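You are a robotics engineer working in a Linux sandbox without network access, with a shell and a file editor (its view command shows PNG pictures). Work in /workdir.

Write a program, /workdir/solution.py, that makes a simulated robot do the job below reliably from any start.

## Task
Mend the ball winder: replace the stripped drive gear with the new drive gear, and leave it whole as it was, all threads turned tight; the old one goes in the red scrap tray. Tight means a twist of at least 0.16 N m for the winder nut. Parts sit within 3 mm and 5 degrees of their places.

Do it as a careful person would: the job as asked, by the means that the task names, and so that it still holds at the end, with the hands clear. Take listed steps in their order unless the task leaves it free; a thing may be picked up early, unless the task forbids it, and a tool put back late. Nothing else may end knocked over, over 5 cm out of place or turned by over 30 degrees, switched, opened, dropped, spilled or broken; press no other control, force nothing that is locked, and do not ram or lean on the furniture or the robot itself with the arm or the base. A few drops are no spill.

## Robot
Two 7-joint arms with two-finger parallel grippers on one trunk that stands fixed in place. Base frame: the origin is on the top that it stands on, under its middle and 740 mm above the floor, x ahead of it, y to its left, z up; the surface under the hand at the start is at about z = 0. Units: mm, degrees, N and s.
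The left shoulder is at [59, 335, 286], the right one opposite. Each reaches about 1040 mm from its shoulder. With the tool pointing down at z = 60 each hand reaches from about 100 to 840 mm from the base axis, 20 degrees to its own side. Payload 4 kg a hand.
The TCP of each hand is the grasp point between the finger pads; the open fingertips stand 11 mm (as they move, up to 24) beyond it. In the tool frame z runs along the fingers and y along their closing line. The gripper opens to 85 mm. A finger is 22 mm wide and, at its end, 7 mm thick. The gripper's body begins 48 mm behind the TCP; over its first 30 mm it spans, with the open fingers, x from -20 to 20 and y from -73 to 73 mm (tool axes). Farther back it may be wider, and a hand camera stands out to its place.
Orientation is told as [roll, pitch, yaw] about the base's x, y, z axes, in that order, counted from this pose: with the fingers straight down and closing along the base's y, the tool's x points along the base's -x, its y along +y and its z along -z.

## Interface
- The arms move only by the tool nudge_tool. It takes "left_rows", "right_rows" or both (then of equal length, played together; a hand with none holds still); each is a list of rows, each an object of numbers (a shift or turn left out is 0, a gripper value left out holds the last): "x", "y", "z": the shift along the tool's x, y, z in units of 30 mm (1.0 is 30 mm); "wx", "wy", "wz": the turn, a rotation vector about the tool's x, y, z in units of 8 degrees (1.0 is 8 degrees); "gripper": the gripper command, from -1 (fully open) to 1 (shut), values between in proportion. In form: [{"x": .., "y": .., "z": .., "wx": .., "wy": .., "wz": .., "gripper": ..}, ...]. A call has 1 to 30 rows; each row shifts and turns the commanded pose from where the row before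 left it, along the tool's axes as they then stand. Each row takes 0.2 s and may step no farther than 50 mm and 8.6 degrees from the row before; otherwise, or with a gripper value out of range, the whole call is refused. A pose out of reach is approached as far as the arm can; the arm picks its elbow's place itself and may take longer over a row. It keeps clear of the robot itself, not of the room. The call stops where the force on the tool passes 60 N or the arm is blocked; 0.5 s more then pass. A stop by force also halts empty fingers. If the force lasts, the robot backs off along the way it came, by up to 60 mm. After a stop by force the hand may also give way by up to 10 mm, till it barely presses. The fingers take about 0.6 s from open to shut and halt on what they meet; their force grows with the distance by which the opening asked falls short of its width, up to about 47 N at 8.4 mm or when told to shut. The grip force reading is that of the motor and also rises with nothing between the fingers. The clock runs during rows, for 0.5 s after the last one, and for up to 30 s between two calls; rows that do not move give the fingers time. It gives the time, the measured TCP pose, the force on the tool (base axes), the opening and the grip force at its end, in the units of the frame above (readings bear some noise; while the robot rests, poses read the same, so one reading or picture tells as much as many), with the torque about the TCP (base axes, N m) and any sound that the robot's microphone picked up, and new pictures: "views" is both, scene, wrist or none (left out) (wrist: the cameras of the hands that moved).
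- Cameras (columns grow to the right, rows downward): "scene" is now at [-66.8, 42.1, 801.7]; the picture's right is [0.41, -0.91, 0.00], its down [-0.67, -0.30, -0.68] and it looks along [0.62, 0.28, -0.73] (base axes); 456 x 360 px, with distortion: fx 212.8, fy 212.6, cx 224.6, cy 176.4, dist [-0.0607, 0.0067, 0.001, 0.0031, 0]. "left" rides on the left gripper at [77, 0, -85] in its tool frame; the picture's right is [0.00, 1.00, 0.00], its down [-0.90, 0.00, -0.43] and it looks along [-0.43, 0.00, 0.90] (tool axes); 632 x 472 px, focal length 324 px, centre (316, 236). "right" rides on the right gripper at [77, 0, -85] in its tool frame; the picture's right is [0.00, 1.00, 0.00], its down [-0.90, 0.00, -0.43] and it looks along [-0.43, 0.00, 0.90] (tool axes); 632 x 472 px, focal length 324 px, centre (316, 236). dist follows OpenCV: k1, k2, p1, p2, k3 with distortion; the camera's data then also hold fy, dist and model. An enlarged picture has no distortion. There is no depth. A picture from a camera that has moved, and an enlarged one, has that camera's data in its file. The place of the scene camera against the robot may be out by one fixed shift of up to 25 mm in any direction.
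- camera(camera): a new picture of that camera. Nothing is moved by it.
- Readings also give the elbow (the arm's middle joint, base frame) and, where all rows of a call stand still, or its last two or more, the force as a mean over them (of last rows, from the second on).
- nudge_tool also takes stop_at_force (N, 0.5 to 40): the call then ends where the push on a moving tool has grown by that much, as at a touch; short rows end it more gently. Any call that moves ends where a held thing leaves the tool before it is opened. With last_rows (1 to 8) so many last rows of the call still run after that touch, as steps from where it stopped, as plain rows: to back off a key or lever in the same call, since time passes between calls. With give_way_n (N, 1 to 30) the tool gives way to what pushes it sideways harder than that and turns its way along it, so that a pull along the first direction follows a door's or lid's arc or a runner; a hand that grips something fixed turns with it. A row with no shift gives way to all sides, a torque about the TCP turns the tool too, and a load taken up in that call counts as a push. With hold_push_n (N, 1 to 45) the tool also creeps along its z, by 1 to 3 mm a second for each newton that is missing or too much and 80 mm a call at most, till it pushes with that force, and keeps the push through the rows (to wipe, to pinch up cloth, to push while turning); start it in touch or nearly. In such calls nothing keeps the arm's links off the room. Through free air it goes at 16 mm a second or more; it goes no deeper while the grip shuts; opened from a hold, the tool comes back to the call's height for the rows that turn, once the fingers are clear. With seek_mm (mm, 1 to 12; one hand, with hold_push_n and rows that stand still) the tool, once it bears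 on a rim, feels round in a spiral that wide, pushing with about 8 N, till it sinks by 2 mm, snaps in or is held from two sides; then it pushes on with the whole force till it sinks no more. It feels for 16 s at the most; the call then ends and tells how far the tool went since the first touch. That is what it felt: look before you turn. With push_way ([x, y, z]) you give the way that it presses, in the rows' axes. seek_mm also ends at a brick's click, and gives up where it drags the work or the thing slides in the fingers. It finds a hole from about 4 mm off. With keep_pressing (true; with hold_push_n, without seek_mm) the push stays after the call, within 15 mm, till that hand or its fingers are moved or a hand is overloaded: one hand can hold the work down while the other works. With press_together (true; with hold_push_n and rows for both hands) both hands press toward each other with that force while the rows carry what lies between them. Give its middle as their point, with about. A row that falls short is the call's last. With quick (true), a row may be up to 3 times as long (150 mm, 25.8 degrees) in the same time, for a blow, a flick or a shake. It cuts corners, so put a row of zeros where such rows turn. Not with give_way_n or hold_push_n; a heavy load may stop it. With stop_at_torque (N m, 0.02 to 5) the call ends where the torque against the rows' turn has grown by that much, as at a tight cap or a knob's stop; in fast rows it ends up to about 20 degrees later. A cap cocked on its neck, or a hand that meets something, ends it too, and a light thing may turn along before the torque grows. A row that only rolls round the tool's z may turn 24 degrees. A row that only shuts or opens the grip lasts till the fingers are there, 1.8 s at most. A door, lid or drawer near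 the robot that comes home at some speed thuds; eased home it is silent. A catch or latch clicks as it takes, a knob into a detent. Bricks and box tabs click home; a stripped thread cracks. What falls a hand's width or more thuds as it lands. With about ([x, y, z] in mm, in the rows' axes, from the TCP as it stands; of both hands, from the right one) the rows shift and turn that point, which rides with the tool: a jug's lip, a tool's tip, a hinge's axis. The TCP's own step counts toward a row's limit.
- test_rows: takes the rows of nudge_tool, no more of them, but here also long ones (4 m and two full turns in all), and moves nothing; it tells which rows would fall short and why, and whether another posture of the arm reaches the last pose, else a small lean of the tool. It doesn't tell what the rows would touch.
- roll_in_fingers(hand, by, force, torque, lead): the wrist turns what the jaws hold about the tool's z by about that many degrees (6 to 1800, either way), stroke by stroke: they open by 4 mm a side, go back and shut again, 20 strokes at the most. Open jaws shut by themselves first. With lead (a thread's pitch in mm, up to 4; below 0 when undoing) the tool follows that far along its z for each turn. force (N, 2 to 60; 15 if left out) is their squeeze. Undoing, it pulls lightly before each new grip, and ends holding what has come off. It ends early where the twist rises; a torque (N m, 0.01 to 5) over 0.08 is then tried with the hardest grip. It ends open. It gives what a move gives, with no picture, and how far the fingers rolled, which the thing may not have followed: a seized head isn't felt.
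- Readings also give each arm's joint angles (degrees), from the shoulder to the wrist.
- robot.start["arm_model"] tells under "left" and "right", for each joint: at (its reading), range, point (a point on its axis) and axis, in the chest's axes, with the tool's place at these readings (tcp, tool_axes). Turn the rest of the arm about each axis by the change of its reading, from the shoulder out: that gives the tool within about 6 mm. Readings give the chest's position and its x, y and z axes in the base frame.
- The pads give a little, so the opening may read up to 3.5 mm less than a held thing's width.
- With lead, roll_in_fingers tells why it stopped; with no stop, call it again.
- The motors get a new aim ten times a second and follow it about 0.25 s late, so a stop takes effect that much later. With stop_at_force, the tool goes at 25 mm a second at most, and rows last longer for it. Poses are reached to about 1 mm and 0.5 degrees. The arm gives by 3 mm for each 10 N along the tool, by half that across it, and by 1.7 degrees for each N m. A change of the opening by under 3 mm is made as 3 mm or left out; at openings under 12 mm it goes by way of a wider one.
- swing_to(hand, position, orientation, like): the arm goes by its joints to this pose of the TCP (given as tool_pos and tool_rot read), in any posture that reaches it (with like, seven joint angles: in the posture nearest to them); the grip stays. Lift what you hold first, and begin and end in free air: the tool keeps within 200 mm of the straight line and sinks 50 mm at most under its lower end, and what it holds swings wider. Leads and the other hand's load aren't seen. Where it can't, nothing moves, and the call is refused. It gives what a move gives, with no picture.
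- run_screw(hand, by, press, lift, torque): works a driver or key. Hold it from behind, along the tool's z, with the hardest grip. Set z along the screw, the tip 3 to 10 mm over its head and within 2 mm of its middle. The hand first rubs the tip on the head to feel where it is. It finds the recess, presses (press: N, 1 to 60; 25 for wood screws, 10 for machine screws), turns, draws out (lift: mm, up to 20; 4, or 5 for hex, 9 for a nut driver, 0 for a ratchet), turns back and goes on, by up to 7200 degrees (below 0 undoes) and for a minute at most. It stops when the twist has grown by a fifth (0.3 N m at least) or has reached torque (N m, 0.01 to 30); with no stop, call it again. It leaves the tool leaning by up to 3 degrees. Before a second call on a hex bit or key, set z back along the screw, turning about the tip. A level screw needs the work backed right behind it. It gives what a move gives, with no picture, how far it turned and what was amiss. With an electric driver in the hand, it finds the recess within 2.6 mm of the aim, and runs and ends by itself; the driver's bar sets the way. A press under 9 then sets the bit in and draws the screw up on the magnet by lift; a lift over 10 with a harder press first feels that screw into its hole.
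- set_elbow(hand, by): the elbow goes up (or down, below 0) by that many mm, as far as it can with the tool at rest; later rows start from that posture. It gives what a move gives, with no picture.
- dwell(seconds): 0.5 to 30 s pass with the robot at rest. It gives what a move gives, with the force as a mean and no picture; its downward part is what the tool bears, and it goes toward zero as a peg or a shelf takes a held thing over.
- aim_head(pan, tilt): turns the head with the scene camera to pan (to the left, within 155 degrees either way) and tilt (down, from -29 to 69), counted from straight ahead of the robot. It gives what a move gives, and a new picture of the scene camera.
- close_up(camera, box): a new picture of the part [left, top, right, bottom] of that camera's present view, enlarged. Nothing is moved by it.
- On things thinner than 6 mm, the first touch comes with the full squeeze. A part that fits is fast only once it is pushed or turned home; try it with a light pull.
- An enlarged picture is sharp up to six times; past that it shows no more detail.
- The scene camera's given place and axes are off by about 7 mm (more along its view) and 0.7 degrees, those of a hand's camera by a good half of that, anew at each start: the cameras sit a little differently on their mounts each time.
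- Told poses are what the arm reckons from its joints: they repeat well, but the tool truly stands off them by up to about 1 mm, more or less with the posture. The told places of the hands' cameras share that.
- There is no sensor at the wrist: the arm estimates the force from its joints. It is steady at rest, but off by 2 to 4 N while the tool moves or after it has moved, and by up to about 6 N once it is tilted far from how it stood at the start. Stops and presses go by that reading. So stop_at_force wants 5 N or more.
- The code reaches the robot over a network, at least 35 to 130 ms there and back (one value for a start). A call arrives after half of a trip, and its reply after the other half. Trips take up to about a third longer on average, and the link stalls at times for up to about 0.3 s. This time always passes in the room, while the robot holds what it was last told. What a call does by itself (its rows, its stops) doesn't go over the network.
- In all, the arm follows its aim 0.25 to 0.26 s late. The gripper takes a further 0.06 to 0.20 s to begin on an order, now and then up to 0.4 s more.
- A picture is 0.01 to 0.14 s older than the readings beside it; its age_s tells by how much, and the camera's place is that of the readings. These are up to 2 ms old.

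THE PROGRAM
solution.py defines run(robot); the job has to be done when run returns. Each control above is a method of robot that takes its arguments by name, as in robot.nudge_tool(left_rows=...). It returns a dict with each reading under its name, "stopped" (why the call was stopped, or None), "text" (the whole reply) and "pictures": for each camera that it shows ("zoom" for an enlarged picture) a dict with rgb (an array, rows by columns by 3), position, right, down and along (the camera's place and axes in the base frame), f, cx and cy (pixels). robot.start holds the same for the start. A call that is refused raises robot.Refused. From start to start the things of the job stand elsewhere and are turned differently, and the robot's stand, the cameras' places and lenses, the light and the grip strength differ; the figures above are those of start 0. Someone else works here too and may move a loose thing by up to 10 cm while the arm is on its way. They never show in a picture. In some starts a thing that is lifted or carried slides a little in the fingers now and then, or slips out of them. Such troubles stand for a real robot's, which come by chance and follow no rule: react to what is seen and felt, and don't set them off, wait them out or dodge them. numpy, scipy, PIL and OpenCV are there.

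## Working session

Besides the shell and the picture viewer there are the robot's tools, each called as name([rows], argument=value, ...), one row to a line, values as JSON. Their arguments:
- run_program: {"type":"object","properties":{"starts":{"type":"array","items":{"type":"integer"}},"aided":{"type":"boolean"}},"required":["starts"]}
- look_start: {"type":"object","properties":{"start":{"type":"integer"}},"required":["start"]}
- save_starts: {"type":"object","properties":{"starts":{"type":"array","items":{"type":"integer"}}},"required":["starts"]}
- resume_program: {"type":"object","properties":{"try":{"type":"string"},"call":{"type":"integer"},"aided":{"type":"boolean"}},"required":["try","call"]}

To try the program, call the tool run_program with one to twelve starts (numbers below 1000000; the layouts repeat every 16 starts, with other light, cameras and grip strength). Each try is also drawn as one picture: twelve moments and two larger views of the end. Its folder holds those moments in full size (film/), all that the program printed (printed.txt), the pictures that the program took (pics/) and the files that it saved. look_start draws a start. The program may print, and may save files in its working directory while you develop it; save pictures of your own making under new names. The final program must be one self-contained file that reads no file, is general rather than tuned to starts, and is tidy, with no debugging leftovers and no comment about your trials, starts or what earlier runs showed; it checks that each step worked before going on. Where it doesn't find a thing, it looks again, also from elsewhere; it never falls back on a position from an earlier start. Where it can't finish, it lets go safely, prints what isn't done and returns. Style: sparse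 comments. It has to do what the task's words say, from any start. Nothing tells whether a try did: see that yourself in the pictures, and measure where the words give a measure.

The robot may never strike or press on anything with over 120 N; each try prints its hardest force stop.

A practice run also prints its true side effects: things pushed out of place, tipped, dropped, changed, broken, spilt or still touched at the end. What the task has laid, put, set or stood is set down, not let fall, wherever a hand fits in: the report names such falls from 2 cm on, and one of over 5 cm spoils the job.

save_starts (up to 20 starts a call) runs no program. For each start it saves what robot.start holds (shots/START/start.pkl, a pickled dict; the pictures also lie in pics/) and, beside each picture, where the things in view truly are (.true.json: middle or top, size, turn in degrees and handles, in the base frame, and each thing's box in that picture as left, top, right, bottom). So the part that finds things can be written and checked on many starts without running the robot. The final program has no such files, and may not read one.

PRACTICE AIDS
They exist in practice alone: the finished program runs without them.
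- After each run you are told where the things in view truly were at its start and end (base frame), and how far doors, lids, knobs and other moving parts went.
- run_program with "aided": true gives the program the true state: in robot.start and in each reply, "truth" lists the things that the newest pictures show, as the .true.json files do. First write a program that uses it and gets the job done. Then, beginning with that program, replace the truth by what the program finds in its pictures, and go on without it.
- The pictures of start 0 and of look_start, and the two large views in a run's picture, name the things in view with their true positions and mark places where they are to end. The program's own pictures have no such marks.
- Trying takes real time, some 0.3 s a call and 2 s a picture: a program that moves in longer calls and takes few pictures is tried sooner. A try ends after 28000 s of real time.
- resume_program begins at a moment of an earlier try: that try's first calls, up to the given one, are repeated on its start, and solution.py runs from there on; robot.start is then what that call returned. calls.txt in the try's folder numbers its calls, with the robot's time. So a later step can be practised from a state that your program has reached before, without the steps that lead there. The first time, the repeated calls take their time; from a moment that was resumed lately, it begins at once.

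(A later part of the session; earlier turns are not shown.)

run_program(starts=[1,2,4], aided=true)

```text
start 1: the program ran to its end; ended at 1402 s after 779 calls; force stops 0; side effects: none; picture: runs/024_start1/film.png
truly, at the start (base frame, mm): new drive gear middle [844.0, 699.0, 34.0], turned 71.0 degrees; winder bridge middle [693.0, 453.0, 57.0], turned -135.0 degrees; winder crank middle [656.0, 415.0, 88.0], turned -135.0 degrees; winder bobbin middle [742.0, 502.0, 103.0], turned -135.0 degrees; winder nut middle [672.0, 431.0, 86.0], turned -135.0 degrees; stripped drive gear middle [672.0, 431.0, 54.0], turned -135.0 degrees; red scrap tray top [488.0, 247.0, 15.0], turned 45.0 degrees; winder board middle [651.0, 495.0, 11.0], turned -135.0 degrees; ball winder base middle [693.0, 453.0, 70.0], turned -135.0 degrees; scrap tray middle [488.0, 247.0, 22.0], turned -135.0 degrees
truly, at the end (base frame, mm): new drive gear middle [672.0, 432.0, 54.0], turned -51.0 degrees; winder bridge middle [693.0, 453.0, 57.0], turned -135.0 degrees; winder crank middle [654.0, 418.0, 88.0], turned -141.0 degrees; winder bobbin middle [846.0, 408.0, 27.0], turned -51.0 degrees; stripped drive gear middle [488.0, 247.0, 38.0], turned -171.0 degrees; red scrap tray top [488.0, 247.0, 15.0], turned 45.0 degrees; winder leaflet middle [944.0, 347.0, 133.0], turned -132.0 degrees; ball winder base middle [693.0, 453.0, 70.0], turned -135.0 degrees; yellow baby jumper middle [681.0, 84.0, 29.0], its own corners (two of the hem, then the upper outer ends) [[702.0, 163.0, 6.0], [649.0, -41.0, 9.0], [738.0, 69.0, 8.0], [731.0, 74.0, 5.0]], the middle of its top edge [747.0, 98.0, 19.0], 21% lying open; winder board middle [651.0, 495.0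, 11.0], turned -135.0 degrees; finishing basket middle [672.0, 71.0, 40.0], turned -135.0 degrees; scrap tray middle [488.0, 247.0, 22.0], turned -135.0 degrees
there is no way to take the bobbin; trying again
1306.8 RECOVER bobbin
1306.8    release width 85.1
1322.7 FIND bobbin
1322.7 EXAMINE bobbin
1326.0 LOOK L122 [  44.81 -112.25  232.64] roll -0 slack 18 cpu 274.5
1327.7    STOP None  F [0.6, 0.8, 0.5] g 85.1  ['left hand out of reach, approached as far as the arm can: row 3 (row 3: joint 4 at its end (1 is at the shoulder); short by 2.0 mm and 4.0 degrees)']
1328.8 LOOK L123 [ 39.85 -97.68 229.24] roll 19 slack -1 cpu 274.6
1332.8 LOOK L124 [ -58.55 -138.76  290.54] roll 47 slack 124 cpu 274.8
1332.8    winder 0.56 1409 [ 1.44 -0.04 -0.43 -0.03  0.05 -0.09]
1332.8    locate bobbin True [ 112.1  -133.     28.14   51.07  -96.89  -22.17] mounted False ERR [ 0.02 -0.56 -0.27] yaw -0.6 tilt 109
1332.8 PICK bobbin
bobbin: there is no way to take the bobbin; trying again
1332.8 RECOVER bobbin
1332.8    release width 85.1
1348.5 FIND bobbin
1348.5 EXAMINE bobbin
1351.8 LOOK L125 [  45.09 -111.82  232.84] roll -0 slack 19 cpu 287.9
1354.1    STOP None  F [0.4, 0.3, -0.3] g 85.1  ['left hand out of reach, approached as far as the arm can: row 4 (row 4: joint 4 at its end (1 is at the shoulder); short by 2.0 mm and 4.0 degrees)']
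1355.2 LOOK L126 [ 37.23 -92.24 228.14] roll 24 slack -1 cpu 288.1
1359.2 LOOK L127 [ -58.2  -138.83  290.44] roll 47 slack 124 cpu 288.2
1359.2    winder 0.56 1393 [ 1.31  0.24 -0.6  -0.04  0.05 -0.07]
1359.2    locate bobbin True [ 112.04 -132.69   28.03   45.29  -99.33  -17.61] mounted False ERR [-0.02 -0.3  -0.4 ] yaw -5.0 tilt 109
1359.2 PICK bobbin
bobbin: there is no way to take the bobbin; trying again
1359.2 RECOVER bobbin
1359.2    release width 85.1
1375.6 FIND bobbin
1375.6 EXAMINE bobbin
1379.0 LOOK L128 [  44.95 -112.39  232.94] roll 0 slack 20 cpu 302.1
1381.3    STOP None  F [-0.6, 0.2, -0.3] g 85.1  ['left hand out of reach, approached as far as the arm can: row 4 (row 4: joint 4 at its end (1 is at the shoulder); short by 2.0 mm and 4.0 degrees)']
1382.4 LOOK L129 [ 37.87 -92.03 228.04] roll 24 slack -1 cpu 302.3
1386.2 LOOK L130 [ -58.84 -138.76  289.84] roll 47 slack 125 cpu 302.4
1386.2    winder 0.52 1399 [ 1.45  0.13 -0.36 -0.03  0.04 -0.08]
1386.2    locate bobbin True [ 112.06 -132.81   28.25  118.42  -37.79  -78.22] mounted False ERR [-0.01 -0.38 -0.15] yaw 33.9 tilt 109
1386.2 PICK bobbin
bobbin: there is no way to take the bobbin; trying again
Stopped: the bobbin could not be moved to its place. Not done: fit the bobbin; check the tray.
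1386.2    release width 85.1

start 2: the program ran to its end; ended at 1230 s after 725 calls; force stops 0; side effects: none; picture: runs/024_start2/film.png
truly, at the start (base frame, mm): new drive gear middle [810.0, 699.0, 34.0], turned -29.0 degrees; winder bridge middle [693.0, 453.0, 57.0], turned -135.0 degrees; winder crank middle [656.0, 415.0, 88.0], turned -135.0 degrees; winder bobbin middle [742.0, 502.0, 103.0], turned -135.0 degrees; winder nut middle [672.0, 431.0, 86.0], turned -135.0 degrees; stripped drive gear middle [672.0, 431.0, 54.0], turned -135.0 degrees; red scrap tray top [488.0, 247.0, 15.0], turned 45.0 degrees; scrap tray middle [488.0, 247.0, 22.0], turned -135.0 degrees; winder board middle [651.0, 495.0, 11.0], turned -135.0 degrees; ball winder base middle [693.0, 453.0, 70.0], turned -135.0 degrees
truly, at the end (base frame, mm): new drive gear middle [672.0, 431.0, 54.0], turned 135.0 degrees; winder bridge middle [693.0, 453.0, 57.0], turned -135.0 degrees; winder crank middle [657.0, 415.0, 88.0], turned -135.0 degrees; winder bobbin middle [743.0, 501.0, 103.0], turned -45.0 degrees; winder nut middle [672.0, 431.0, 86.0], turned -98.0 degrees; stripped drive gear middle [488.0, 247.0, 38.0], turned -132.0 degrees; red scrap tray top [488.0, 247.0, 15.0], turned 45.0 degrees; scrap tray middle [488.0, 247.0, 22.0], turned -135.0 degrees; yellow baby jumper middle [681.0, 84.0, 29.0], its own corners (two of the hem, then the upper outer ends) [[702.0, 163.0, 6.0], [649.0, -41.0, 9.0], [738.0, 69.0, 8.0], [731.0, 74.0, 5.0]], the middle of its top edge [747.0, 98.0, 19.0], 21% lying open; finishing basket middle [672.0, 71.0, 40.0], turned -135.0 degrees; ball winder base middle [693.0, 452.0, 70.0], turned -135.0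 degrees; winder board middle [651.0, 495.0, 11.0], turned -135.0 degrees
7.9
1186.0    winder 0.66 2524 [ 0.13 -1.26 -1.09  0.    0.02  0.2 ]
1186.0    locate bobbin True [ 87.12  83.4    9.97 -13.52 -13.27 -87.43] mounted False ERR [-0.12  0.42  0.02] yaw -0.1 tilt 17
1186.0    plan bobbin lean 25 w 37 slants 42 25 rolls -66 32 end [70.15 -1.01 52.89  0.    0.02  0.05]
1198.8 LOOK L116 [ 86.74 110.15 108.28] roll -66 slack 120 cpu 204.2
1198.8    conv bobbin True score 0.74 seen 1003 paint 0.88 share 1.00 [ 87.14  83.58  10.62 -13.59 -13.31 -87.41]
1198.8    measure bobbin True [ 87.14  83.58  10.62 -13.59 -13.31 -87.41] ERR [-0.09  0.65  0.66] yaw -0.1 tilt 17
1201.2       moved True to z 75.1 err [-0.01 -0.96 -0.1 ] 0.25 F [-5.1, 1.7, 1.4]
1202.2       moved True to z 69.1 err [0.79 0.44 0.6 ] 0.63 F [-4.6, 1.0, 1.7]
1204.5       moved True to z 80.9 err [ 0.3 -0.2  1.3] 0.08 F [-3.4, 0.0, -2.5]
1204.5 INSTALL bobbin
1209.9 LOOK L117 [ 62.95   0.75 156.28] roll 30 slack 131 cpu 204.6
1209.9    held bobbin True 0.73 change [ 0.74 -0.12 -1.72] [-0.04  0.01  0.02] ERR [0.   0.44 0.65] yaw -0.4 tilt 1
1209.9    winder 0.77 443 [-0.32 -0.89 -0.56  0.03  0.01  0.16]
1212.0       moved True to z 156.3 err [ 0.26  1.13 -0.3 ] 0.26 F [-0.7, -4.0, 0.5]
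1212.8       moved True to z 153.4 err [-0.84 -0.87 -0.17] 0.30 F [-0.2, -2.4, -0.3]
1213.5       moved True to z 149.9 err [ 0.36 -0.07 -0.37] 0.30 F [-1.4, -2.1, 1.3]
1215.1    lower gap -0.4 F [-0.8, -0.4, 0.9] lateral [ 0.23 -0.3 ]
1217.7    lower gap 0.7 F [0.1, 1.3, 4.7] lateral [-0.19 -0.42]
1217.7    release width 36.9
1221.7 LOOK L118 [ 60.68   0.04 158.08] roll 29 slack 129 cpu 205.9
1221.7    winder 0.67 1764 [-0.42 -0.72 -0.1   0.07 -0.05  0.16]
1221.7    conv bobbin True score 0.78 seen 1095 paint 0.93 share 1.00 [69.55 -0.67 54.46  0.05 -0.04  0.46]
1221.7    measure bobbin True [69.55 -0.67 54.46  0.05 -0.04  0.46] ERR [-0.    0.74  0.17] yaw 0.4 tilt 0
1227.2 LOOK L119 [-311.27   33.85  229.88] roll -0 slack 332 cpu 206.4
1227.2    conv scrap tray True score 0.91 seen 359 paint 0.77 share 0.64 [-289.75   -0.08    0.13   -0.03   -0.01    0.09]
1227.2    measure scrap tray True [-289.75   -0.08    0.13   -0.03   -0.01    0.09] ERR [0.64 0.79 0.34] yaw 0.1 tilt 0
1227.2    conv stripped drive gear True score 0.68 seen 413 paint 0.90 share 1.00 [-289.59   -1.08    3.89    0.14   -0.4   -45.31]
1227.2    measure stripped drive gear True [-289.59   -1.08    3.89    0.14   -0.4   -45.31] ERR [ 0.63 -0.2   0.11] yaw 41.7 tilt 0
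The winder is mended.
1227.2    release width 85.2

start 4: the program ran to its end; ended at 1769 s after 1158 calls; force stops 0; side effects: none; picture: runs/024_start4/film.png
truly, at the start (base frame, mm): new drive gear middle [836.0, 690.0, 34.0], turned -121.0 degrees; winder bridge middle [693.0, 453.0, 57.0], turned -135.0 degrees; winder crank middle [656.0, 415.0, 88.0], turned -135.0 degrees; winder bobbin middle [742.0, 502.0, 103.0], turned -135.0 degrees; winder nut middle [672.0, 431.0, 86.0], turned -135.0 degrees; stripped drive gear middle [672.0, 431.0, 54.0], turned -135.0 degrees; red scrap tray top [488.0, 247.0, 15.0], turned 45.0 degrees; winder board middle [651.0, 495.0, 11.0], turned -135.0 degrees; scrap tray middle [488.0, 247.0, 22.0], turned -135.0 degrees; ball winder base middle [693.0, 453.0, 70.0], turned -135.0 degrees
truly, at the end (base frame, mm): new drive gear middle [672.0, 431.0, 54.0], turned -136.0 degrees; winder bridge middle [693.0, 452.0, 57.0], turned -135.0 degrees; winder bobbin middle [653.0, 629.0, 49.0], turned 135.0 degrees; stripped drive gear middle [488.0, 247.0, 38.0], turned -173.0 degrees; red scrap tray top [488.0, 247.0, 15.0], turned 45.0 degrees; scrap tray middle [488.0, 247.0, 22.0], turned -135.0 degrees; yellow baby jumper middle [681.0, 84.0, 29.0], its own corners (two of the hem, then the upper outer ends) [[702.0, 163.0, 6.0], [649.0, -41.0, 9.0], [738.0, 69.0, 8.0], [731.0, 74.0, 5.0]], the middle of its top edge [747.0, 98.0, 19.0], 21% lying open; finishing basket middle [672.0, 71.0, 40.0], turned -135.0 degrees
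OK L228 [-35.43  88.84 277.32] roll -0 slack 166 cpu 292.1
1666.6    search nut False ERR [-1.6   0.13 -0.68] yaw 35.9 tilt 90
1666.6    leads nut [array([-156., -132.,   12.])]
1666.6 EXAMINE nut
1670.9 LOOK L229 [-181.81  -97.88  234.02] roll -0 slack 177 cpu 293.1
1676.7 LOOK L230 [-155.36  -38.    214.12] roll 137 slack 222 cpu 293.2
1681.9 LOOK L231 [-292.18 -131.79  275.12] roll 64 slack 194 cpu 293.4
1681.9    winder 0.57 349 [ 0.01 -0.89  0.39 -0.01  0.02 -0.12]
1681.9    locate nut True [-220.97 -111.65   19.88  -72.96  -46.08  -51.97] mounted False ERR [-189.49 -219.65    6.53] yaw 30.2 tilt 90
nut: there is no way to take the nut; trying again
1681.9 RECOVER nut
1681.9    release width 85.1
1692.9 FIND nut
1692.9 EXAMINE nut
1696.6 LOOK L232 [-243.67  -69.17  233.22] roll -0 slack 228 cpu 301.8
1702.4 LOOK L233 [-221.11   -9.37  212.72] roll 140 slack 290 cpu 302.0
1708.6 LOOK L234 [-355.81 -103.86  185.22] roll 70 slack 247 cpu 302.1
1708.6    winder 0.47 230 [ 0.24 -1.98  0.36  0.07  0.02 -0.66]
1708.6    locate nut True [-281.85 -109.73   19.47  -85.9   -28.13  -28.16] mounted False ERR [-250.35 -217.67    5.26] yaw 44.5 tilt 90
1708.6 PICK nut
nut: there is no way to take the nut; trying again
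1708.6 RECOVER nut
1708.6    release width 85.1
1718.7 FIND nut
1718.7 EXAMINE nut
1722.5 LOOK L235 [-301.53  -64.49  232.42] roll -0 slack 257 cpu 309.7
1729.2 LOOK L236 [-281.43   -8.73  213.72] roll 146 slack 326 cpu 309.9
1735.2 LOOK L237 [-417.55 -101.95  185.12] roll 77 slack 241 cpu 310.0
1735.2    winder 0.00 0 [ 0.24 -1.98  0.36  0.07  0.02 -0.66]
1735.2    locate nut True [-337.89 -109.82   18.53  -80.85  -46.35  -47.06] mounted False ERR [-306.31 -217.75    4.25] yaw 44.0 tilt 90
1735.2 PICK nut
nut: there is no way to take the nut; trying again
1735.2 RECOVER nut
1735.2    release width 85.1
1744.3 FIND nut
1744.3 EXAMINE nut
1748.2 LOOK L238 [-353.64  -63.41  232.12] roll -0 slack 278 cpu 316.6
1754.3 LOOK L239 [-337.86   -7.44  214.22] roll 153 slack 358 cpu 316.8
1759.5 LOOK L240 [-474.47 -102.43  185.22] roll 83 slack 227 cpu 316.9
1759.5    winder 0.00 0 [ 0.24 -1.98  0.36  0.07  0.02 -0.66]
1759.5    locate nut True [-365.78 -109.96   18.6   -86.06  -27.87  -28.45] mounted False ERR [-334.23 -217.9     4.38] yaw 44.2 tilt 90
1759.5 PICK nut
nut: there is no way to take the nut; trying again
Stopped: the nut could not be moved to its place. Not done: fit and tighten the nut; fit the bobbin; check the tray.
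1759.5    release width 85.1
```

```bash
cd /workdir && ls && cat build.sh && wc -l src/*.py
```

```text
__pycache__
base.py
build.sh
bundle.py
dbg.py
dev.py
drop.py
mkdrop.py
mkdrop.sh
mont.py
ortho.py
pics
rep.sh
runs
shots
solution.py
src
src_v1
src_v2
start0
sub.py
tab.py
#!/bin/bash
cd /workdir; cat src/[a-z]_*.py > solution.py
for a in "$@"; do cat $a.py >> solution.py; done
python3 -m py_compile solution.py && wc -l solution.py
  207 src/a_geo.py
   88 src/b_parts.py
  291 src/c_see.py
  139 src/d_arm.py
  342 src/e_bench.py
  568 src/f_job.py
 1635 total
```

```bash
cd /workdir && cat src/a_geo.py src/b_parts.py
```

```text
"""Replace the ball winder's drive gear with the left arm, guided by its hand camera."""
from collections import namedtuple
from contextlib import suppress
from functools import lru_cache, partial
from itertools import islice

import cv2
import numpy as np
from numpy.linalg import inv
from scipy import fft, ndimage
from scipy.optimize import least_squares
from scipy.spatial import ConvexHull
from scipy.spatial.transform import Rotation

UP = np.array([0.0, 0.0, 1.0])
TOOL_DOWN = np.diag([-1.0, 1.0, -1.0])


# ---------------------------------------------------------------- poses

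def unit(v):
    return v / np.maximum(np.linalg.norm(v, axis=-1, keepdims=True), 1e-9)


def wrap(angle, period=360.0):
    return (angle + period / 2) % period - period / 2


def pose(at=(0, 0, 0), rot=np.eye(3)):
    T = np.eye(4)
    T[:3, :3], T[:3, 3] = rot, at
    return T


def turned(rotvec):
    return Rotation.from_rotvec(rotvec, degrees=True).as_matrix()


def turn_of(rot):
    return Rotation.from_matrix(rot).as_rotvec(degrees=True)


def upright(at, yaw=0.0):
    return pose(at, turned(UP * yaw))


def heading(v):
    return np.degrees(np.arctan2(v[1], v[0]))


def yaw_of(T):
    return heading(T[:3, 0])


def tilt_of(T):
    return np.degrees(np.arccos(np.clip(T[2, 2], -1, 1)))


def carry(T, points):
    return np.asarray(points, float) @ T[:3, :3].T + T[:3, 3]


def shifted(T, by):
    return pose(T[:3, 3] + by, T[:3, :3])


def apart(A, B):
    """Distance and angle between two poses."""
    return np.linalg.norm(A[:3, 3] - B[:3, 3]), np.linalg.norm(turn_of(A[:3, :3].T @ B[:3, :3]))


def near(A, B, distance, angle):
    return bool(np.all(np.array(apart(A, B)) < (distance, angle)))


def lattice(middle, span, step):
    """Points `step` apart in a box that reaches `span` from its middle."""
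    axes = [m + step * np.arange(-(s // step), s // step + 1) for m, s in zip(middle, span)]
    return np.stack(np.meshgrid(*axes, indexing='ij'), -1).reshape(-1, 3)


def twist(x):
    return pose(x[:3], turned(x[3:]))


def twist_of(T):
    return np.r_[T[:3, 3], turn_of(T[:3, :3])]


# ---------------------------------------------------------------- shapes

def circle(radius, sides=48):
    a = np.arange(sides) * 2 * np.pi / sides
    return radius * np.c_[np.cos(a), np.sin(a)]


def rectangle(length, width):
    return np.array([[1, -1], [1, 1], [-1, 1], [-1, -1]]) * [length / 2, width / 2]


def toothed(count, root, tip, root_width, tip_width, phase=0.0):
    tooth = np.array([[root, -root_width / 2], [tip, -tip_width / 2], [tip, tip_width / 2], [root, root_width / 2]])
    return np.concatenate([tooth @ turned(UP * (k + phase) * 360 / count)[:2, :2].T for k in range(count)])


def encloses(polygon, points):
    sides, rays = np.roll(polygon, -1, 0) - polygon, points[:, None] - polygon
    return np.all(sides[:, 0] * rays[..., 1] >= sides[:, 1] * rays[..., 0], axis=1)


def hull_planes(points, count=18):
    planes = np.unique(ConvexHull(points).equations.round(4), axis=0)
    return planes[np.arange(count) % len(planes)]


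class Shape:
    """Sampled edges to match in pictures, convex solids that hide them, and coloured surface points."""

    def __init__(self):
        self.edges = np.zeros((0, 14))
        self.solids = np.zeros((0, 18, 4))
        self.skin = np.zeros((0, 6))
        self.paint = np.zeros(0, int)
        self.hulls = []

    def size(self):
        return np.ptp(self.skin[:, :3], axis=0)

    def middle(self):
        return self.skin[:, :3].min(0) + self.size() / 2

    @staticmethod
    def edge(a, b, n1, n2, bevel=0.0):
        length = np.linalg.norm(b - a)
        n = int(np.ceil(length / 1.5))
        at = a + np.outer((np.arange(n) + 0.5) / n, b - a) - bevel * (n1 + n2) / (1 + n1 @ n2)
        return np.c_[at, np.tile(np.r_[(b - a) / length, n1, n2, bevel, length / n], (n, 1))]

    def loft(self, outline, layers, at=(0, 0), paint=-1, bevel=0.0, core=None, edges='all'):
        """Stack `outline` at the given (z, scale) layers; edges is 'all', 'top', 'hole' or 'none'."""
        rings = np.array([np.c_[outline * s + at, np.full(len(outline), z)] for z, s in layers])
        ahead = np.roll(rings, -1, axis=1)
        faces = unit(np.cross((ahead - rings)[:-1], rings[1:] - rings[:-1])) * (-1 if edges == 'hole' else 1)
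        caps = np.broadcast_to(UP, (1,) + faces.shape[1:])
        normals = np.concatenate([-caps, faces, caps])
        found = [self.edges]
        for k in {'all': range(len(rings)), 'none': []}.get(edges, [len(rings) - 1]):
            for i in range(len(outline)):
                found.append(self.edge(rings[k, i], ahead[k, i], normals[k, i], normals[k + 1, i], bevel))
                if k and edges == 'all':
                    found.append(self.edge(rings[k - 1, i], rings[k, i], faces[k - 1, i - 1], faces[k - 1, i], bevel))
        self.edges = np.concatenate(found)
        if edges != 'hole':
            self.fill(outline if core is None else core, layers, at, paint)
        return self

    def fill(self, outline, layers, at, paint):
        coarse = outline[::max(1, len(outline) // 16)]
        rings = [np.c_[coarse * s + at, np.full(len(coarse), z)] for z, s in layers]
        skin = []
        for low, high in zip(rings, rings[1:]):
            self.solids = np.concatenate([self.solids, [hull_planes(np.r_[low, high])]])
            self.hulls.append((np.r_[low, high], paint))
            for a, b, c, d in zip(low, np.roll(low, -1, 0), high, np.roll(high, -1, 0)):
                s, t = (g.reshape(-1, 1) for g in np.meshgrid(steps(b - a), steps(c - a)))
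                points = (a + s * (b - a)) * (1 - t) + (c + s * (d - c)) * t
                skin.append(np.c_[points, np.tile(unit(np.cross(b - a, c - a)), (len(points), 1))])
        for ring, side in ((rings[0], -1), (rings[-1], 1)):
            low, span = ring.min(0), np.ptp(ring, axis=0)
            s, t = (g.ravel() for g in np.meshgrid(steps(span[0]), steps(span[1])))
            points = low + np.c_[s, t, s] * span
            skin.append(np.c_[points, np.tile(UP * side, (len(points), 1))][encloses(ring, points)])
        skin = np.concatenate(skin)
        self.skin = np.r_[self.skin, skin]
        self.paint = np.r_[self.paint, np.full(len(skin), paint)]

    def block(self, size, z0, z1, **style):
        return self.loft(rectangle(*size), [(z0, 1), (z1, 1)], **style)

    def round(self, *profile, **style):
        return self.loft(circle(1.0), profile, **style)

    def hole(self, outline, z, at=(0, 0), bevel=0.0):
        return self.loft(outline, [(z - 1, 1), (z, 1)], at, bevel=bevel, edges='hole')

    def bore(self, outline, z, at=(0, 0), bevel=0.0):
        """A hole from height z right through to the underside."""
        keep = ~encloses(outline + at, self.skin[:, :2])
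        self.skin, self.paint = self.skin[keep], self.paint[keep]
        underside = Shape().hole(outline, 0, bevel=bevel)
        return self.hole(outline, z, at, bevel).join(underside, pose((*at, 0), turned((180, 0, 0))))

    def join(self, other, T):
        R = T[:3, :3]
        e = other.edges
        self.edges = np.r_[self.edges, np.c_[carry(T, e[:, :3]), (e[:, 3:12].reshape(-1, 3, 3) @ R.T).reshape(-1, 9), e[:, 12:]]]
        self.solids = np.r_[self.solids, other.solids @ inv(T)]
        self.skin = np.r_[self.skin, np.c_[carry(T, other.skin[:, :3]), other.skin[:, 3:] @ R.T]]
        self.paint = np.r_[self.paint, other.paint]
        self.hulls += [(carry(T, points), paint) for points, paint in other.hulls]
        return self


def steps(span, pitch=4.0):
    n = max(1, int(np.ceil(np.linalg.norm(span) / pitch)))
    return (np.arange(n) + 0.5) / n


MAT, TEAL, RED, YELLOW, WHITE, WOOD, BROWN, BRASS = range(8)
GEAR_X, PINION_X, POST_X = -30.0, 70.0, 125.0


def base_shape():
    s = Shape().block((289.8, 120), 5.6, 17.7, paint=WOOD, bevel=2.1)
    for x in (-POST_X, POST_X):
        s.block((18.1, 42), 17.7, 39.9, at=(x, 0), paint=WOOD, bevel=1.1)
        s.round((40, 4), (49.7, 4), (51.1, 2.85), at=(x, 0))
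    s.round((17.7, 14.8), (19.9, 14.8), at=(GEAR_X, 0))
    s.round((20, 4), (66.7, 4), at=(GEAR_X, 0)).round((66.7, 2.9), (79.3, 2.9), (80.8, 2), at=(GEAR_X, 0))
    for corner in rectangle(274, 104):
        s.block((36, 36), 0, 13, at=corner, edges='none')
    return s.block((4, 4), 18, 97, at=(132, -45), edges='none').block((22, 22), 97, 119, at=(132, -45), edges='none')


def pinion_shape():
    s = Shape().loft(toothed(20, 22, 27.25, 4.64, 2.4, 0.5), [(0, 1), (10, 1)], core=circle(25), edges='top')
    return s.round((10, 8.95), (33.5, 8.95)).loft(rectangle(10, 10), [(34, 1), (63, 1), (65, 0.6)])


def square_shape(paint):
    return Shape().loft(rectangle(16, 16), [(34, 1), (44.7, 1), (46, 0.85)], paint=paint)


def gear_shape(paint):
    s = square_shape(paint).round((10, 11.9), (33.25, 11.9), (34, 11.3), paint=paint)
    s.loft(toothed(60, 72.23, 77.35, 5.13, 2.42), [(0, 1), (10, 1)], paint=paint, core=circle(75), edges='top')
    return s.bore(circle(4.1), 46)


def bridge_shape():
    s = Shape().block((276, 41.8), 0, 12, paint=BROWN, bevel=0.8)
    for x, radius in ((-POST_X, 4.3), (GEAR_X, 12.7), (PINION_X, 9.8), (POST_X, 4.3)):
        s.bore(circle(radius), 12, at=(x, 0), bevel=0.8)
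    return s


def crank_shape():
    s = Shape().block((76, 30), 0, 11.8, at=(-22, 0), paint=WOOD, bevel=0.5).bore(rectangle(16.7, 16.7), 11.8, bevel=0.5)
    return s.round((12, 4.7), (16, 6), (21.6, 8.8), (41.5, 8.85), (44.3, 6.3), (46, 2.5), at=(-50, 0), paint=BROWN)


def nut_shape():
    return Shape().round((0, 8), (5, 8), paint=BRASS).round((5, 13.83), (15, 13.83), paint=BRASS).bore(circle(3.2), 15)


def bobbin_shape():
    s = Shape().round((0, 36), (6, 36), (9, 19.85), (69.7, 17.45), (75, 15.1), paint=TEAL)
    return s.hole(rectangle(29, 1.65), 75).hole(rectangle(1.65, 29), 75).bore(rectangle(10.8, 10.8), 35)


def tray_shape():
    s = Shape().block((180, 180), 0, 4, paint=RED, edges='none')
    for size, at in (((170, 3), (0, 93.5)), ((170, 3), (0, -93.5)), ((3, 170), (93.5, 0)), ((3, 170), (-93.5, 0))):
        s.block(size, 0, 22, at=at, paint=RED, bevel=0.8, edges='top')
    return s


def fingertip(width):
    return np.sqrt(57.5 ** 2 - (width / 2 - 5.7) ** 2) - 33


def hand_pieces(width):
    """Corner points of convex pieces that cover the hand, in the tool frame; the last one is the camera."""
    tip, half = fingertip(width), width / 2
    pieces = [[(x, y, z) for x, y in circle(radius, 8) for z in span] for radius, span in ((41, (-150, -64)), (55, (-320, -150)))]
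    for side in (-1, 1):
        for depth, corners in ((11, ((half, tip), (half + 8, tip), (half + 8, tip - 40), (half, tip - 40))),
                               (13, ((half + 6, tip - 10), (half + 15, tip - 14), (half + 21, tip - 42), (half + 6, tip - 42))),
                               (20, ((half - 1, tip - 44), (half + 22, tip - 43), (half + 34, -55), (72, -75), (55, -100), (5, -85)))):
            pieces.append([(x, side * y, z) for x in (-depth, depth) for y, z in corners])
    pieces.append([(x, y, z) for x in (30, 100) for y in (-26, 26) for z in (-125, -68)])
    return [np.array(piece, float) for piece in pieces]


@lru_cache(maxsize=None)
def hand_solids(width):
    return np.array([hull_planes(piece) for piece in hand_pieces(width)])


@lru_cache(maxsize=None)
def hand_points(width):
    share = np.linspace(0, 1, 5)[:, None, None, None]
    points = [(piece * share + piece[:, None] * (1 - share)).reshape(-1, 3) for piece in hand_pieces(width)]
    return np.unique(np.concatenate(points).round(), axis=0)
```

```bash
cd /workdir && cat src/c_see.py
```

```text
# ---------------------------------------------------------------- pictures

TONE_AXES = np.array([[1, 0, 1 / 3], [-1, -1, 1 / 3], [0, 1, 1 / 3]], np.float32)
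# Log red/green and blue/green against the mat, from pale to deep, and the spread about that line.
PAINTS = {
    MAT: ((0.0, 0.0), (0.01, -0.01), 0.045), TEAL: ((-0.28, 0.0), (-1.4, 0.0), 0.09),
    RED: ((0.8, -0.16), (1.4, -0.25), 0.12), YELLOW: ((0.19, -0.56), (0.3, -0.8), 0.07),
    WHITE: ((0.07, -0.03), (0.1, -0.09), 0.05), WOOD: ((0.21, -0.3), (0.34, -0.48), 0.06),
    BROWN: ((0.27, -0.16), (0.48, -0.35), 0.06), BRASS: ((0.06, -0.35), (0.47, -1.4), 0.13),
}
GLARE = 5.45
BOARD_HEIGHT, TABLE_MARGIN = 10.5, 44.0
NO_SOLIDS = np.zeros((0, 18, 4))


class Light:
    """How well picture tones agree with each paint, given the mat's tone."""

    def __init__(self, mat=(-0.08, 0.02, 4.5), doubt=0.09):
        self.mat, self.doubt = np.array(mat, np.float32), doubt

    def agree(self, tones, paint):
        pale, deep, spread = PAINTS[paint]
        hue, line = tones[..., :2] - self.mat[:2] - pale, np.subtract(deep, pale)
        off = hue - np.clip(hue @ line / (line @ line), 0, 1)[..., None] * line
        match = np.exp(-0.5 * (off ** 2).sum(-1) / (spread ** 2 + self.doubt ** 2))
        bright = np.clip((tones[..., 2] - self.mat[2] - 0.1) / 0.3, 0, 1)
        match = match * {WHITE: bright, MAT: 1 - bright ** 3}.get(paint, 1)
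        if paint in (WHITE, BRASS):
            match = np.where(tones[..., 2] > GLARE, 1, match)
        return match.astype(np.float32)


class View:
    """A picture with its camera pose (x right, y down, z along) and the solids of the hand in it."""

    def __init__(self, picture, camera, hand=NO_SOLIDS):
        self.rgb = picture['rgb'].astype(np.float32)
        self.tones = np.log(cv2.GaussianBlur(self.rgb, (0, 0), 1.2) + 6) @ TONE_AXES
        self.f, self.centre = picture['f'], np.array([picture['cx'], picture['cy']]) - 0.5
        self.camera, self.hand = camera, hand
        self.size = np.array(self.rgb.shape[1::-1])

    def project(self, points):
        local = carry(inv(self.camera), points)
        depth = np.maximum(local[..., 2], 1.0)
        return self.centre + self.f * local[..., :2] / depth[..., None], depth

    def ground(self, pixels, z):
        rays = np.c_[(pixels - self.centre) / self.f, np.ones(len(pixels))] @ self.camera[:3, :3].T
        return self.camera[:3, 3] + rays * ((z - self.camera[2, 3]) / np.minimum(rays[:, 2:], -1e-3))

    def hides(self, points, solids):
        return hidden(points, self.camera[:3, 3], np.r_[self.hand, solids])

    def holds(self, pixels, border=3):
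        return np.all((pixels > border) & (pixels < self.size - 1 - border), axis=-1)

    def sample(self, image, pixels):
        at = pixels.astype(np.float32).reshape(len(pixels), -1, 2)
        return cv2.remap(image, at, None, cv2.INTER_LINEAR, borderMode=cv2.BORDER_REPLICATE).reshape(pixels.shape[:-1] + image.shape[2:])


def hidden(points, eye, solids, slack=0.7):
    """Whether a solid lies between each point and the eye."""
    out = np.zeros(len(points), bool)
    for planes in solids:
        near = points @ planes[:, :3].T + planes[:, 3] + slack
        far = planes[:, :3] @ eye + planes[:, 3] + slack
        rows = np.flatnonzero(~np.any((near > 0) & (far > 0), axis=1))
        near = near[rows]
        cut = near / np.where(np.abs(near - far) < 1e-9, 1e-9, near - far)
        out[rows] |= np.where(near > 0, cut, 0).max(1) < np.where(far > 0, cut, 1).min(1)
    return out


def outline(shape, T, view, solids, pitch=3.0):
    """The edges of a shape that show in a view: points, pixels, image normals and weights."""
    eye = carry(inv(T), view.camera[:3, 3])
    at, along, n1, n2 = (shape.edges[:, k:k + 3] for k in (0, 3, 6, 9))
    ray = unit(at - eye)
    front1, front2 = (n1 * ray).sum(1) < 0, (n2 * ray).sum(1) < 0
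    rim = front1 != front2
    keep = rim | (front1 & front2 & ((n1 * n2).sum(1) < 0.85))
    edges, ray, rim, middle = shape.edges[keep], ray[keep], rim[keep], unit(n1 + n2)[keep]
    across = unit(np.cross(edges[:, 3:6], ray))
    across *= np.sign((across * middle).sum(1, keepdims=True))
    points = carry(T, edges[:, :3] + edges[:, 12:13] * np.where(rim[:, None], across, middle))
    pixels, depth = view.project(points)
    tangent = view.project(points + 0.1 * edges[:, 3:6] @ T[:3, :3].T)[0] - pixels
    length = np.linalg.norm(tangent, axis=1) * 10 * edges[:, 13]
    stride = np.maximum(1, np.round(pitch / np.maximum(length, 0.2)))
    keep = view.holds(pixels) & (depth > 30) & (np.arange(len(points)) % stride == 0)
    keep[keep] = ~view.hides(points[keep], solids)
    weight = np.minimum(length * stride / pitch, 2.0) * np.where(rim, 1.0, 0.5)
    return points[keep], pixels[keep], unit(tangent[keep])[:, ::-1] * [1, -1], weight[keep]


def contrasts(view, pixels, normals, reach, count=4):
    """Offsets and strengths (0..1) of the strongest picture edges along each normal."""
    offsets = np.arange(-reach - 2, reach + 2.01, 0.5)
    line = pixels[:, None] + offsets[:, None] * normals[:, None]
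    side = normals[:, None, ::-1] * [1.0, -1.0]
    left, middle, right = (view.sample(view.rgb, line + k * side) for k in (-1, 0, 1))
    profile = (left + middle + right) / 3
    slope = np.linalg.norm(ndimage.gaussian_filter1d(profile, 1.6, axis=1, order=1), axis=2) * 2
    skew = np.linalg.norm(ndimage.gaussian_filter1d(right - left, 1.6, axis=1), axis=2) / 2
    a, b, c = slope[:, :-2], slope[:, 1:-1], slope[:, 2:]
    clear = np.maximum(b - 0.7 * skew[:, 1:-1], 0) ** 2
    level = 2.0 + 0.03 * profile.mean(2)[:, 1:-1]
    strength = np.where((b > a) & (b >= c), clear / (clear + level ** 2) * np.minimum(b / 40 + 0.5, 1), 0)
    where = offsets[1:-1] + 0.25 * (a - c) / np.minimum(a - 2 * b + c, -1e-6)
    best = np.argsort(-strength, axis=1)[:, :count]
    return np.take_along_axis(where, best, 1), np.take_along_axis(strength, best, 1)


class Fit:
    def __init__(self, T, score=0.0, seen=0.0, information=np.zeros((6, 6))):
        self.T, self.score, self.seen, self.information = T, score, seen, information


def fit(shape, T, views, others, spread, reach=4.0, frame=None, start=None):
    """Align a shape's edges with the views. `spread` is the doubt about T (mm, degrees) in `frame`."""
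    frame = T if frame is None else frame
    prior = np.diag(1.0 / np.square(spread))
    now = T if start is None else start
    result = Fit(now)
    for width in (reach, max(reach / 2.5, 1.0), 0.9):
        solids = np.r_[others, shape.solids @ inv(now)]
        lever = now @ inv(T) @ frame
        rows = []
        for view in views:
            points, pixels, normals, weight = outline(shape, now, view, solids)
            if len(points) < 5:
                continue
            local = carry(inv(view.camera), points)
            scale = view.f / local[:, 2]
            grad = np.c_[normals, -(normals * local[:, :2]).sum(1) / local[:, 2]] @ view.camera[:3, :3].T @ lever[:3, :3]
            jacobian = np.c_[grad, np.radians(np.cross(carry(inv(lever), points), grad))]
            span = np.clip(np.ceil(width * np.median(scale)), 3, 40)
            where, strength = contrasts(view, pixels, normals, span, 4 if span < 12 else 7)
            rows.append((jacobian, np.pad(where / scale[:, None], ((0, 0), (0, 7 - where.shape[1]))),
                         np.pad(strength, ((0, 0), (0, 7 - where.shape[1]))), weight, np.hypot(0.4 / scale, 0.15)))
        if not rows:
            return Fit(now)
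        jacobian, where, strength, weight, noise = (np.concatenate(r) for r in zip(*rows))
        weight = weight / max(1.0, weight.sum() / 60)
        offset = twist_of(inv(frame) @ lever)
        x = np.zeros(6)
        for blur in np.geomspace(width / 2, width / 5, 6):
            sigma = np.hypot(noise, blur)
            likely = strength * np.exp(-0.5 * ((where - (jacobian @ x)[:, None]) / sigma[:, None]) ** 2)
            share = likely / (likely.sum(1, keepdims=True) + 0.12)
            trust = weight / sigma ** 2
            information = jacobian.T @ (jacobian * (trust * share.sum(1))[:, None])
            x = np.linalg.solve(information + prior, jacobian.T @ (trust * (share * where).sum(1)) - prior @ offset)
        now = lever @ twist(x) @ inv(lever) @ now
        seen = sum(r[3].sum() for r in rows)
        result = Fit(now, float(weight @ likely.max(1) / weight.sum()), seen, information)
    return result


def best_fit(shape, starts, views, others, spread, reach=4.0):
    return max((fit(shape, T, views, others, spread, reach) for T in starts), key=lambda found: found.score)


def agreement(shape, T, view, solids):
    """How well a shape's edges lie on picture edges as it stands."""
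    points, pixels, normals, weight = outline(shape, T, view, solids)
    if len(points) < 5:
        return 0.0
    scale = view.f / view.project(points)[1]
    where, strength = contrasts(view, pixels, normals, 3)
    return float(weight @ (strength * np.exp(-0.5 * (where / np.hypot(0.5, 0.15 * scale)[:, None]) ** 2)).max(1) / weight.sum())


def paint_match(shape, T, view, others, light):
    """Mean agreement of a shape's visible surface with its paints, and the share of it that is in sight."""
    rows = np.flatnonzero(shape.paint >= 0)
    rows = rows[::max(1, len(rows) // 500)]
    points, eye = carry(T, shape.skin[rows, :3]), view.camera[:3, 3]
    facing = ((shape.skin[rows, 3:] @ T[:3, :3].T) * unit(eye - points)).sum(1) > 0.2
    facing &= ~hidden(points, eye, shape.solids @ inv(T))
    pixels = view.project(points)[0]
    seen = facing & view.holds(pixels) & ~view.hides(points, others)
    if seen.sum() < 5:
        return 0.0, 0.0
    tones, paint = view.sample(view.tones, pixels[seen]), shape.paint[rows[seen]]
    return sum(light.agree(tones[paint == p], p).sum() for p in set(paint)) / seen.sum(), seen.sum() / facing.sum()


class Clues:
    """Coarse maps of the colours and edges in a view that the known things do not account for."""

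    SHRINK = 4

    def __init__(self, view, light, paints, known, on_board):
        self.view, self.paints = view, paints
        self.size = view.size // self.SHRINK
        self.padded = tuple(fft.next_fast_len(int(n * 1.3)) for n in self.size[::-1])
        cells = (np.mgrid[:self.size[1], :self.size[0]][::-1].reshape(2, -1).T + 0.5) * self.SHRINK - 0.5
        ground = view.ground(cells, BOARD_HEIGHT)
        free = (~view.hides(ground, NO_SOLIDS) & on_board(ground, -TABLE_MARGIN)).reshape(self.size[::-1])
        free = ndimage.minimum_filter(free, 3)
        expected = self.render(known, np.eye(4), np.zeros(2), self.size[::-1])
        expected[(expected < -1) & ~np.broadcast_to(on_board(ground), len(ground)).reshape(free.shape)] = WOOD
        agree = {paint: self.shrunk(light.agree(view.tones, paint)) for paint in PAINTS}
        usual = np.max([ndimage.maximum_filter(expected == paint, 3) * agree.get(paint, 0.7) for paint in (-1, *PAINTS)], axis=0)
        novel = 1 - np.maximum(usual, 0.8 * agree[MAT])
        maps = [free * (agree[paint] * novel - (1 - agree[paint]) * (0.7 - 0.4 * usual)) for paint in paints]

        smooth = cv2.GaussianBlur(view.rgb, (0, 0), 1.2)
        slopes = cv2.Sobel(smooth, cv2.CV_32F, 1, 0, scale=1 / 8) + 1j * cv2.Sobel(smooth, cv2.CV_32F, 0, 1, scale=1 / 8)
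        doubled = (slopes ** 2).sum(2)
        doubled /= np.abs(doubled) + (2.0 + 0.03 * smooth.mean(2)) ** 2
        drawn = np.zeros(self.size[::-1], bool)
        drawn[tuple((outline(known, np.eye(4), view, known.solids, 2)[1] // self.SHRINK).astype(int).T[::-1])] = True
        fresh = free * (1 - 0.8 * ndimage.maximum_filter(drawn, 3))
        for channel in (doubled.real, doubled.imag):
            edges = self.shrunk(channel) * fresh
            maps.append(ndimage.gaussian_filter(edges, 0.7) + ndimage.gaussian_filter(edges, 2))
        self.spectra = fft.rfft2(np.array(maps, np.float32), self.padded)

    def shrunk(self, image):
        return cv2.resize(np.ascontiguousarray(image), tuple(self.size), interpolation=cv2.INTER_AREA)

    def render(self, shape, T, origin, size):
        canvas = np.full(size, -2, np.int32)
        for points, paint in sorted(((carry(T, points), paint) for points, paint in shape.hulls), key=lambda hull: hull[0][:, 2].mean()):
            cells = np.clip((self.view.project(points)[0] + 0.5) / self.SHRINK - 0.5 - origin, -2000, 2000)
            cv2.fillConvexPoly(canvas, cv2.convexHull((cells * 16).astype(np.int32)), int(paint), shift=4)
        return canvas

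    def cells(self, points):
        """Indices into a response for these points; those out of sight get its last, empty entry."""
        pixels = self.view.project(points)[0]
        columns, rows = (pixels // self.SHRINK).astype(int).T
        return np.where(self.view.holds(pixels), rows * self.padded[1] + columns, -1)

    def response(self, shape, T, middle):
        """How well the shape, looking as it does at T, suits the picture with its middle at each cell."""
        pixel, depth = self.view.project(middle)
        centre = np.array(self.padded[::-1]) // 2
        origin = (pixel + 0.5) / self.SHRINK - 0.5 - centre
        canvas = self.render(shape, T, origin, self.padded)
        _, pixels, normals, weight = outline(shape, T, self.view, shape.solids @ inv(T), self.SHRINK)
        spots = tuple((np.round((pixels + 0.5) / self.SHRINK - 0.5 - origin).astype(int) % self.padded[::-1]).T[::-1])
        strokes = np.zeros(self.padded, complex)
        np.add.at(strokes, spots, weight * (normals @ [1, 1j]) ** 2)
        side = np.sqrt(np.sort(shape.size())[1:].prod()) * self.view.f / depth / self.SHRINK
        kernels = [(canvas == paint) / side ** 2 for paint in self.paints] + [strokes.real / (3 * side), strokes.imag / (3 * side)]
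        spectra = fft.rfft2(np.roll(np.array(kernels, np.float32), -centre[::-1], (1, 2)))
        return np.append(fft.irfft2((self.spectra * spectra.conj()).sum(0), self.padded), 0)


def attitudes(step, max_tilt, period):
    """Rotations about `step` degrees apart, tilted up to `max_tilt`, with yaws within `period`."""
    found = []
    for tilt in np.linspace(0, max_tilt, 1 + round(max_tilt / step)):
        for way in np.linspace(0, 360, max(1, round(360 / step * np.sin(np.radians(tilt)))), endpoint=False):
            lean = turned(turned(UP * way)[:, 0] * tilt)
            found += [lean @ turned(UP * yaw) for yaw in np.linspace(0, period, max(1, round(period / step)), endpoint=False)]
    return found


def sweep(shape, clues, rotations, step, places, floor, around, keep):
    """Scored poses of a shape, best first, turned in one of these ways and with its middle at one of these places."""
    points, middle, size = shape.skin[:, :3], shape.middle(), shape.size().max()
    cells = [clue.cells(places) for clue in clues]

    def best_place(rot, at):
        T = pose(at - rot @ middle, rot)
        scores = sum(clue.response(shape, T, at)[index] for clue, index in zip(clues, cells))
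        foot = places[:, 2] + ((points - middle) @ rot[2]).min()
        k = np.argmax(np.where(foot > floor - 5, scores, -np.inf))
        return scores[k] / len(clues), rot, places[k]

    def distinct(found):
        chosen = []
        for score, rot, at in sorted(found, key=lambda item: -item[0]):
            if len(chosen) < keep and not any(near(pose(at, rot), pose(c[2], c[1]), size / 5, 1.2 * step) for c in chosen):
                chosen.append((score, rot, at))
        return chosen

    found = distinct(best_place(rot, around) for rot in rotations)
    axes = np.eye(3) if any(rot[2, 2] < 0.999 for rot in rotations) else UP[None]
    for turn in (step / 2, step / 4):
        found = distinct(max((best_place(turned(axis * turn) @ rot, at) for axis in (0 * UP, *axes, *-axes)), key=lambda item: item[0])
                         for _, rot, at in found)
    return [(score, pose(at - rot @ middle, rot)) for score, rot, at in found]
```

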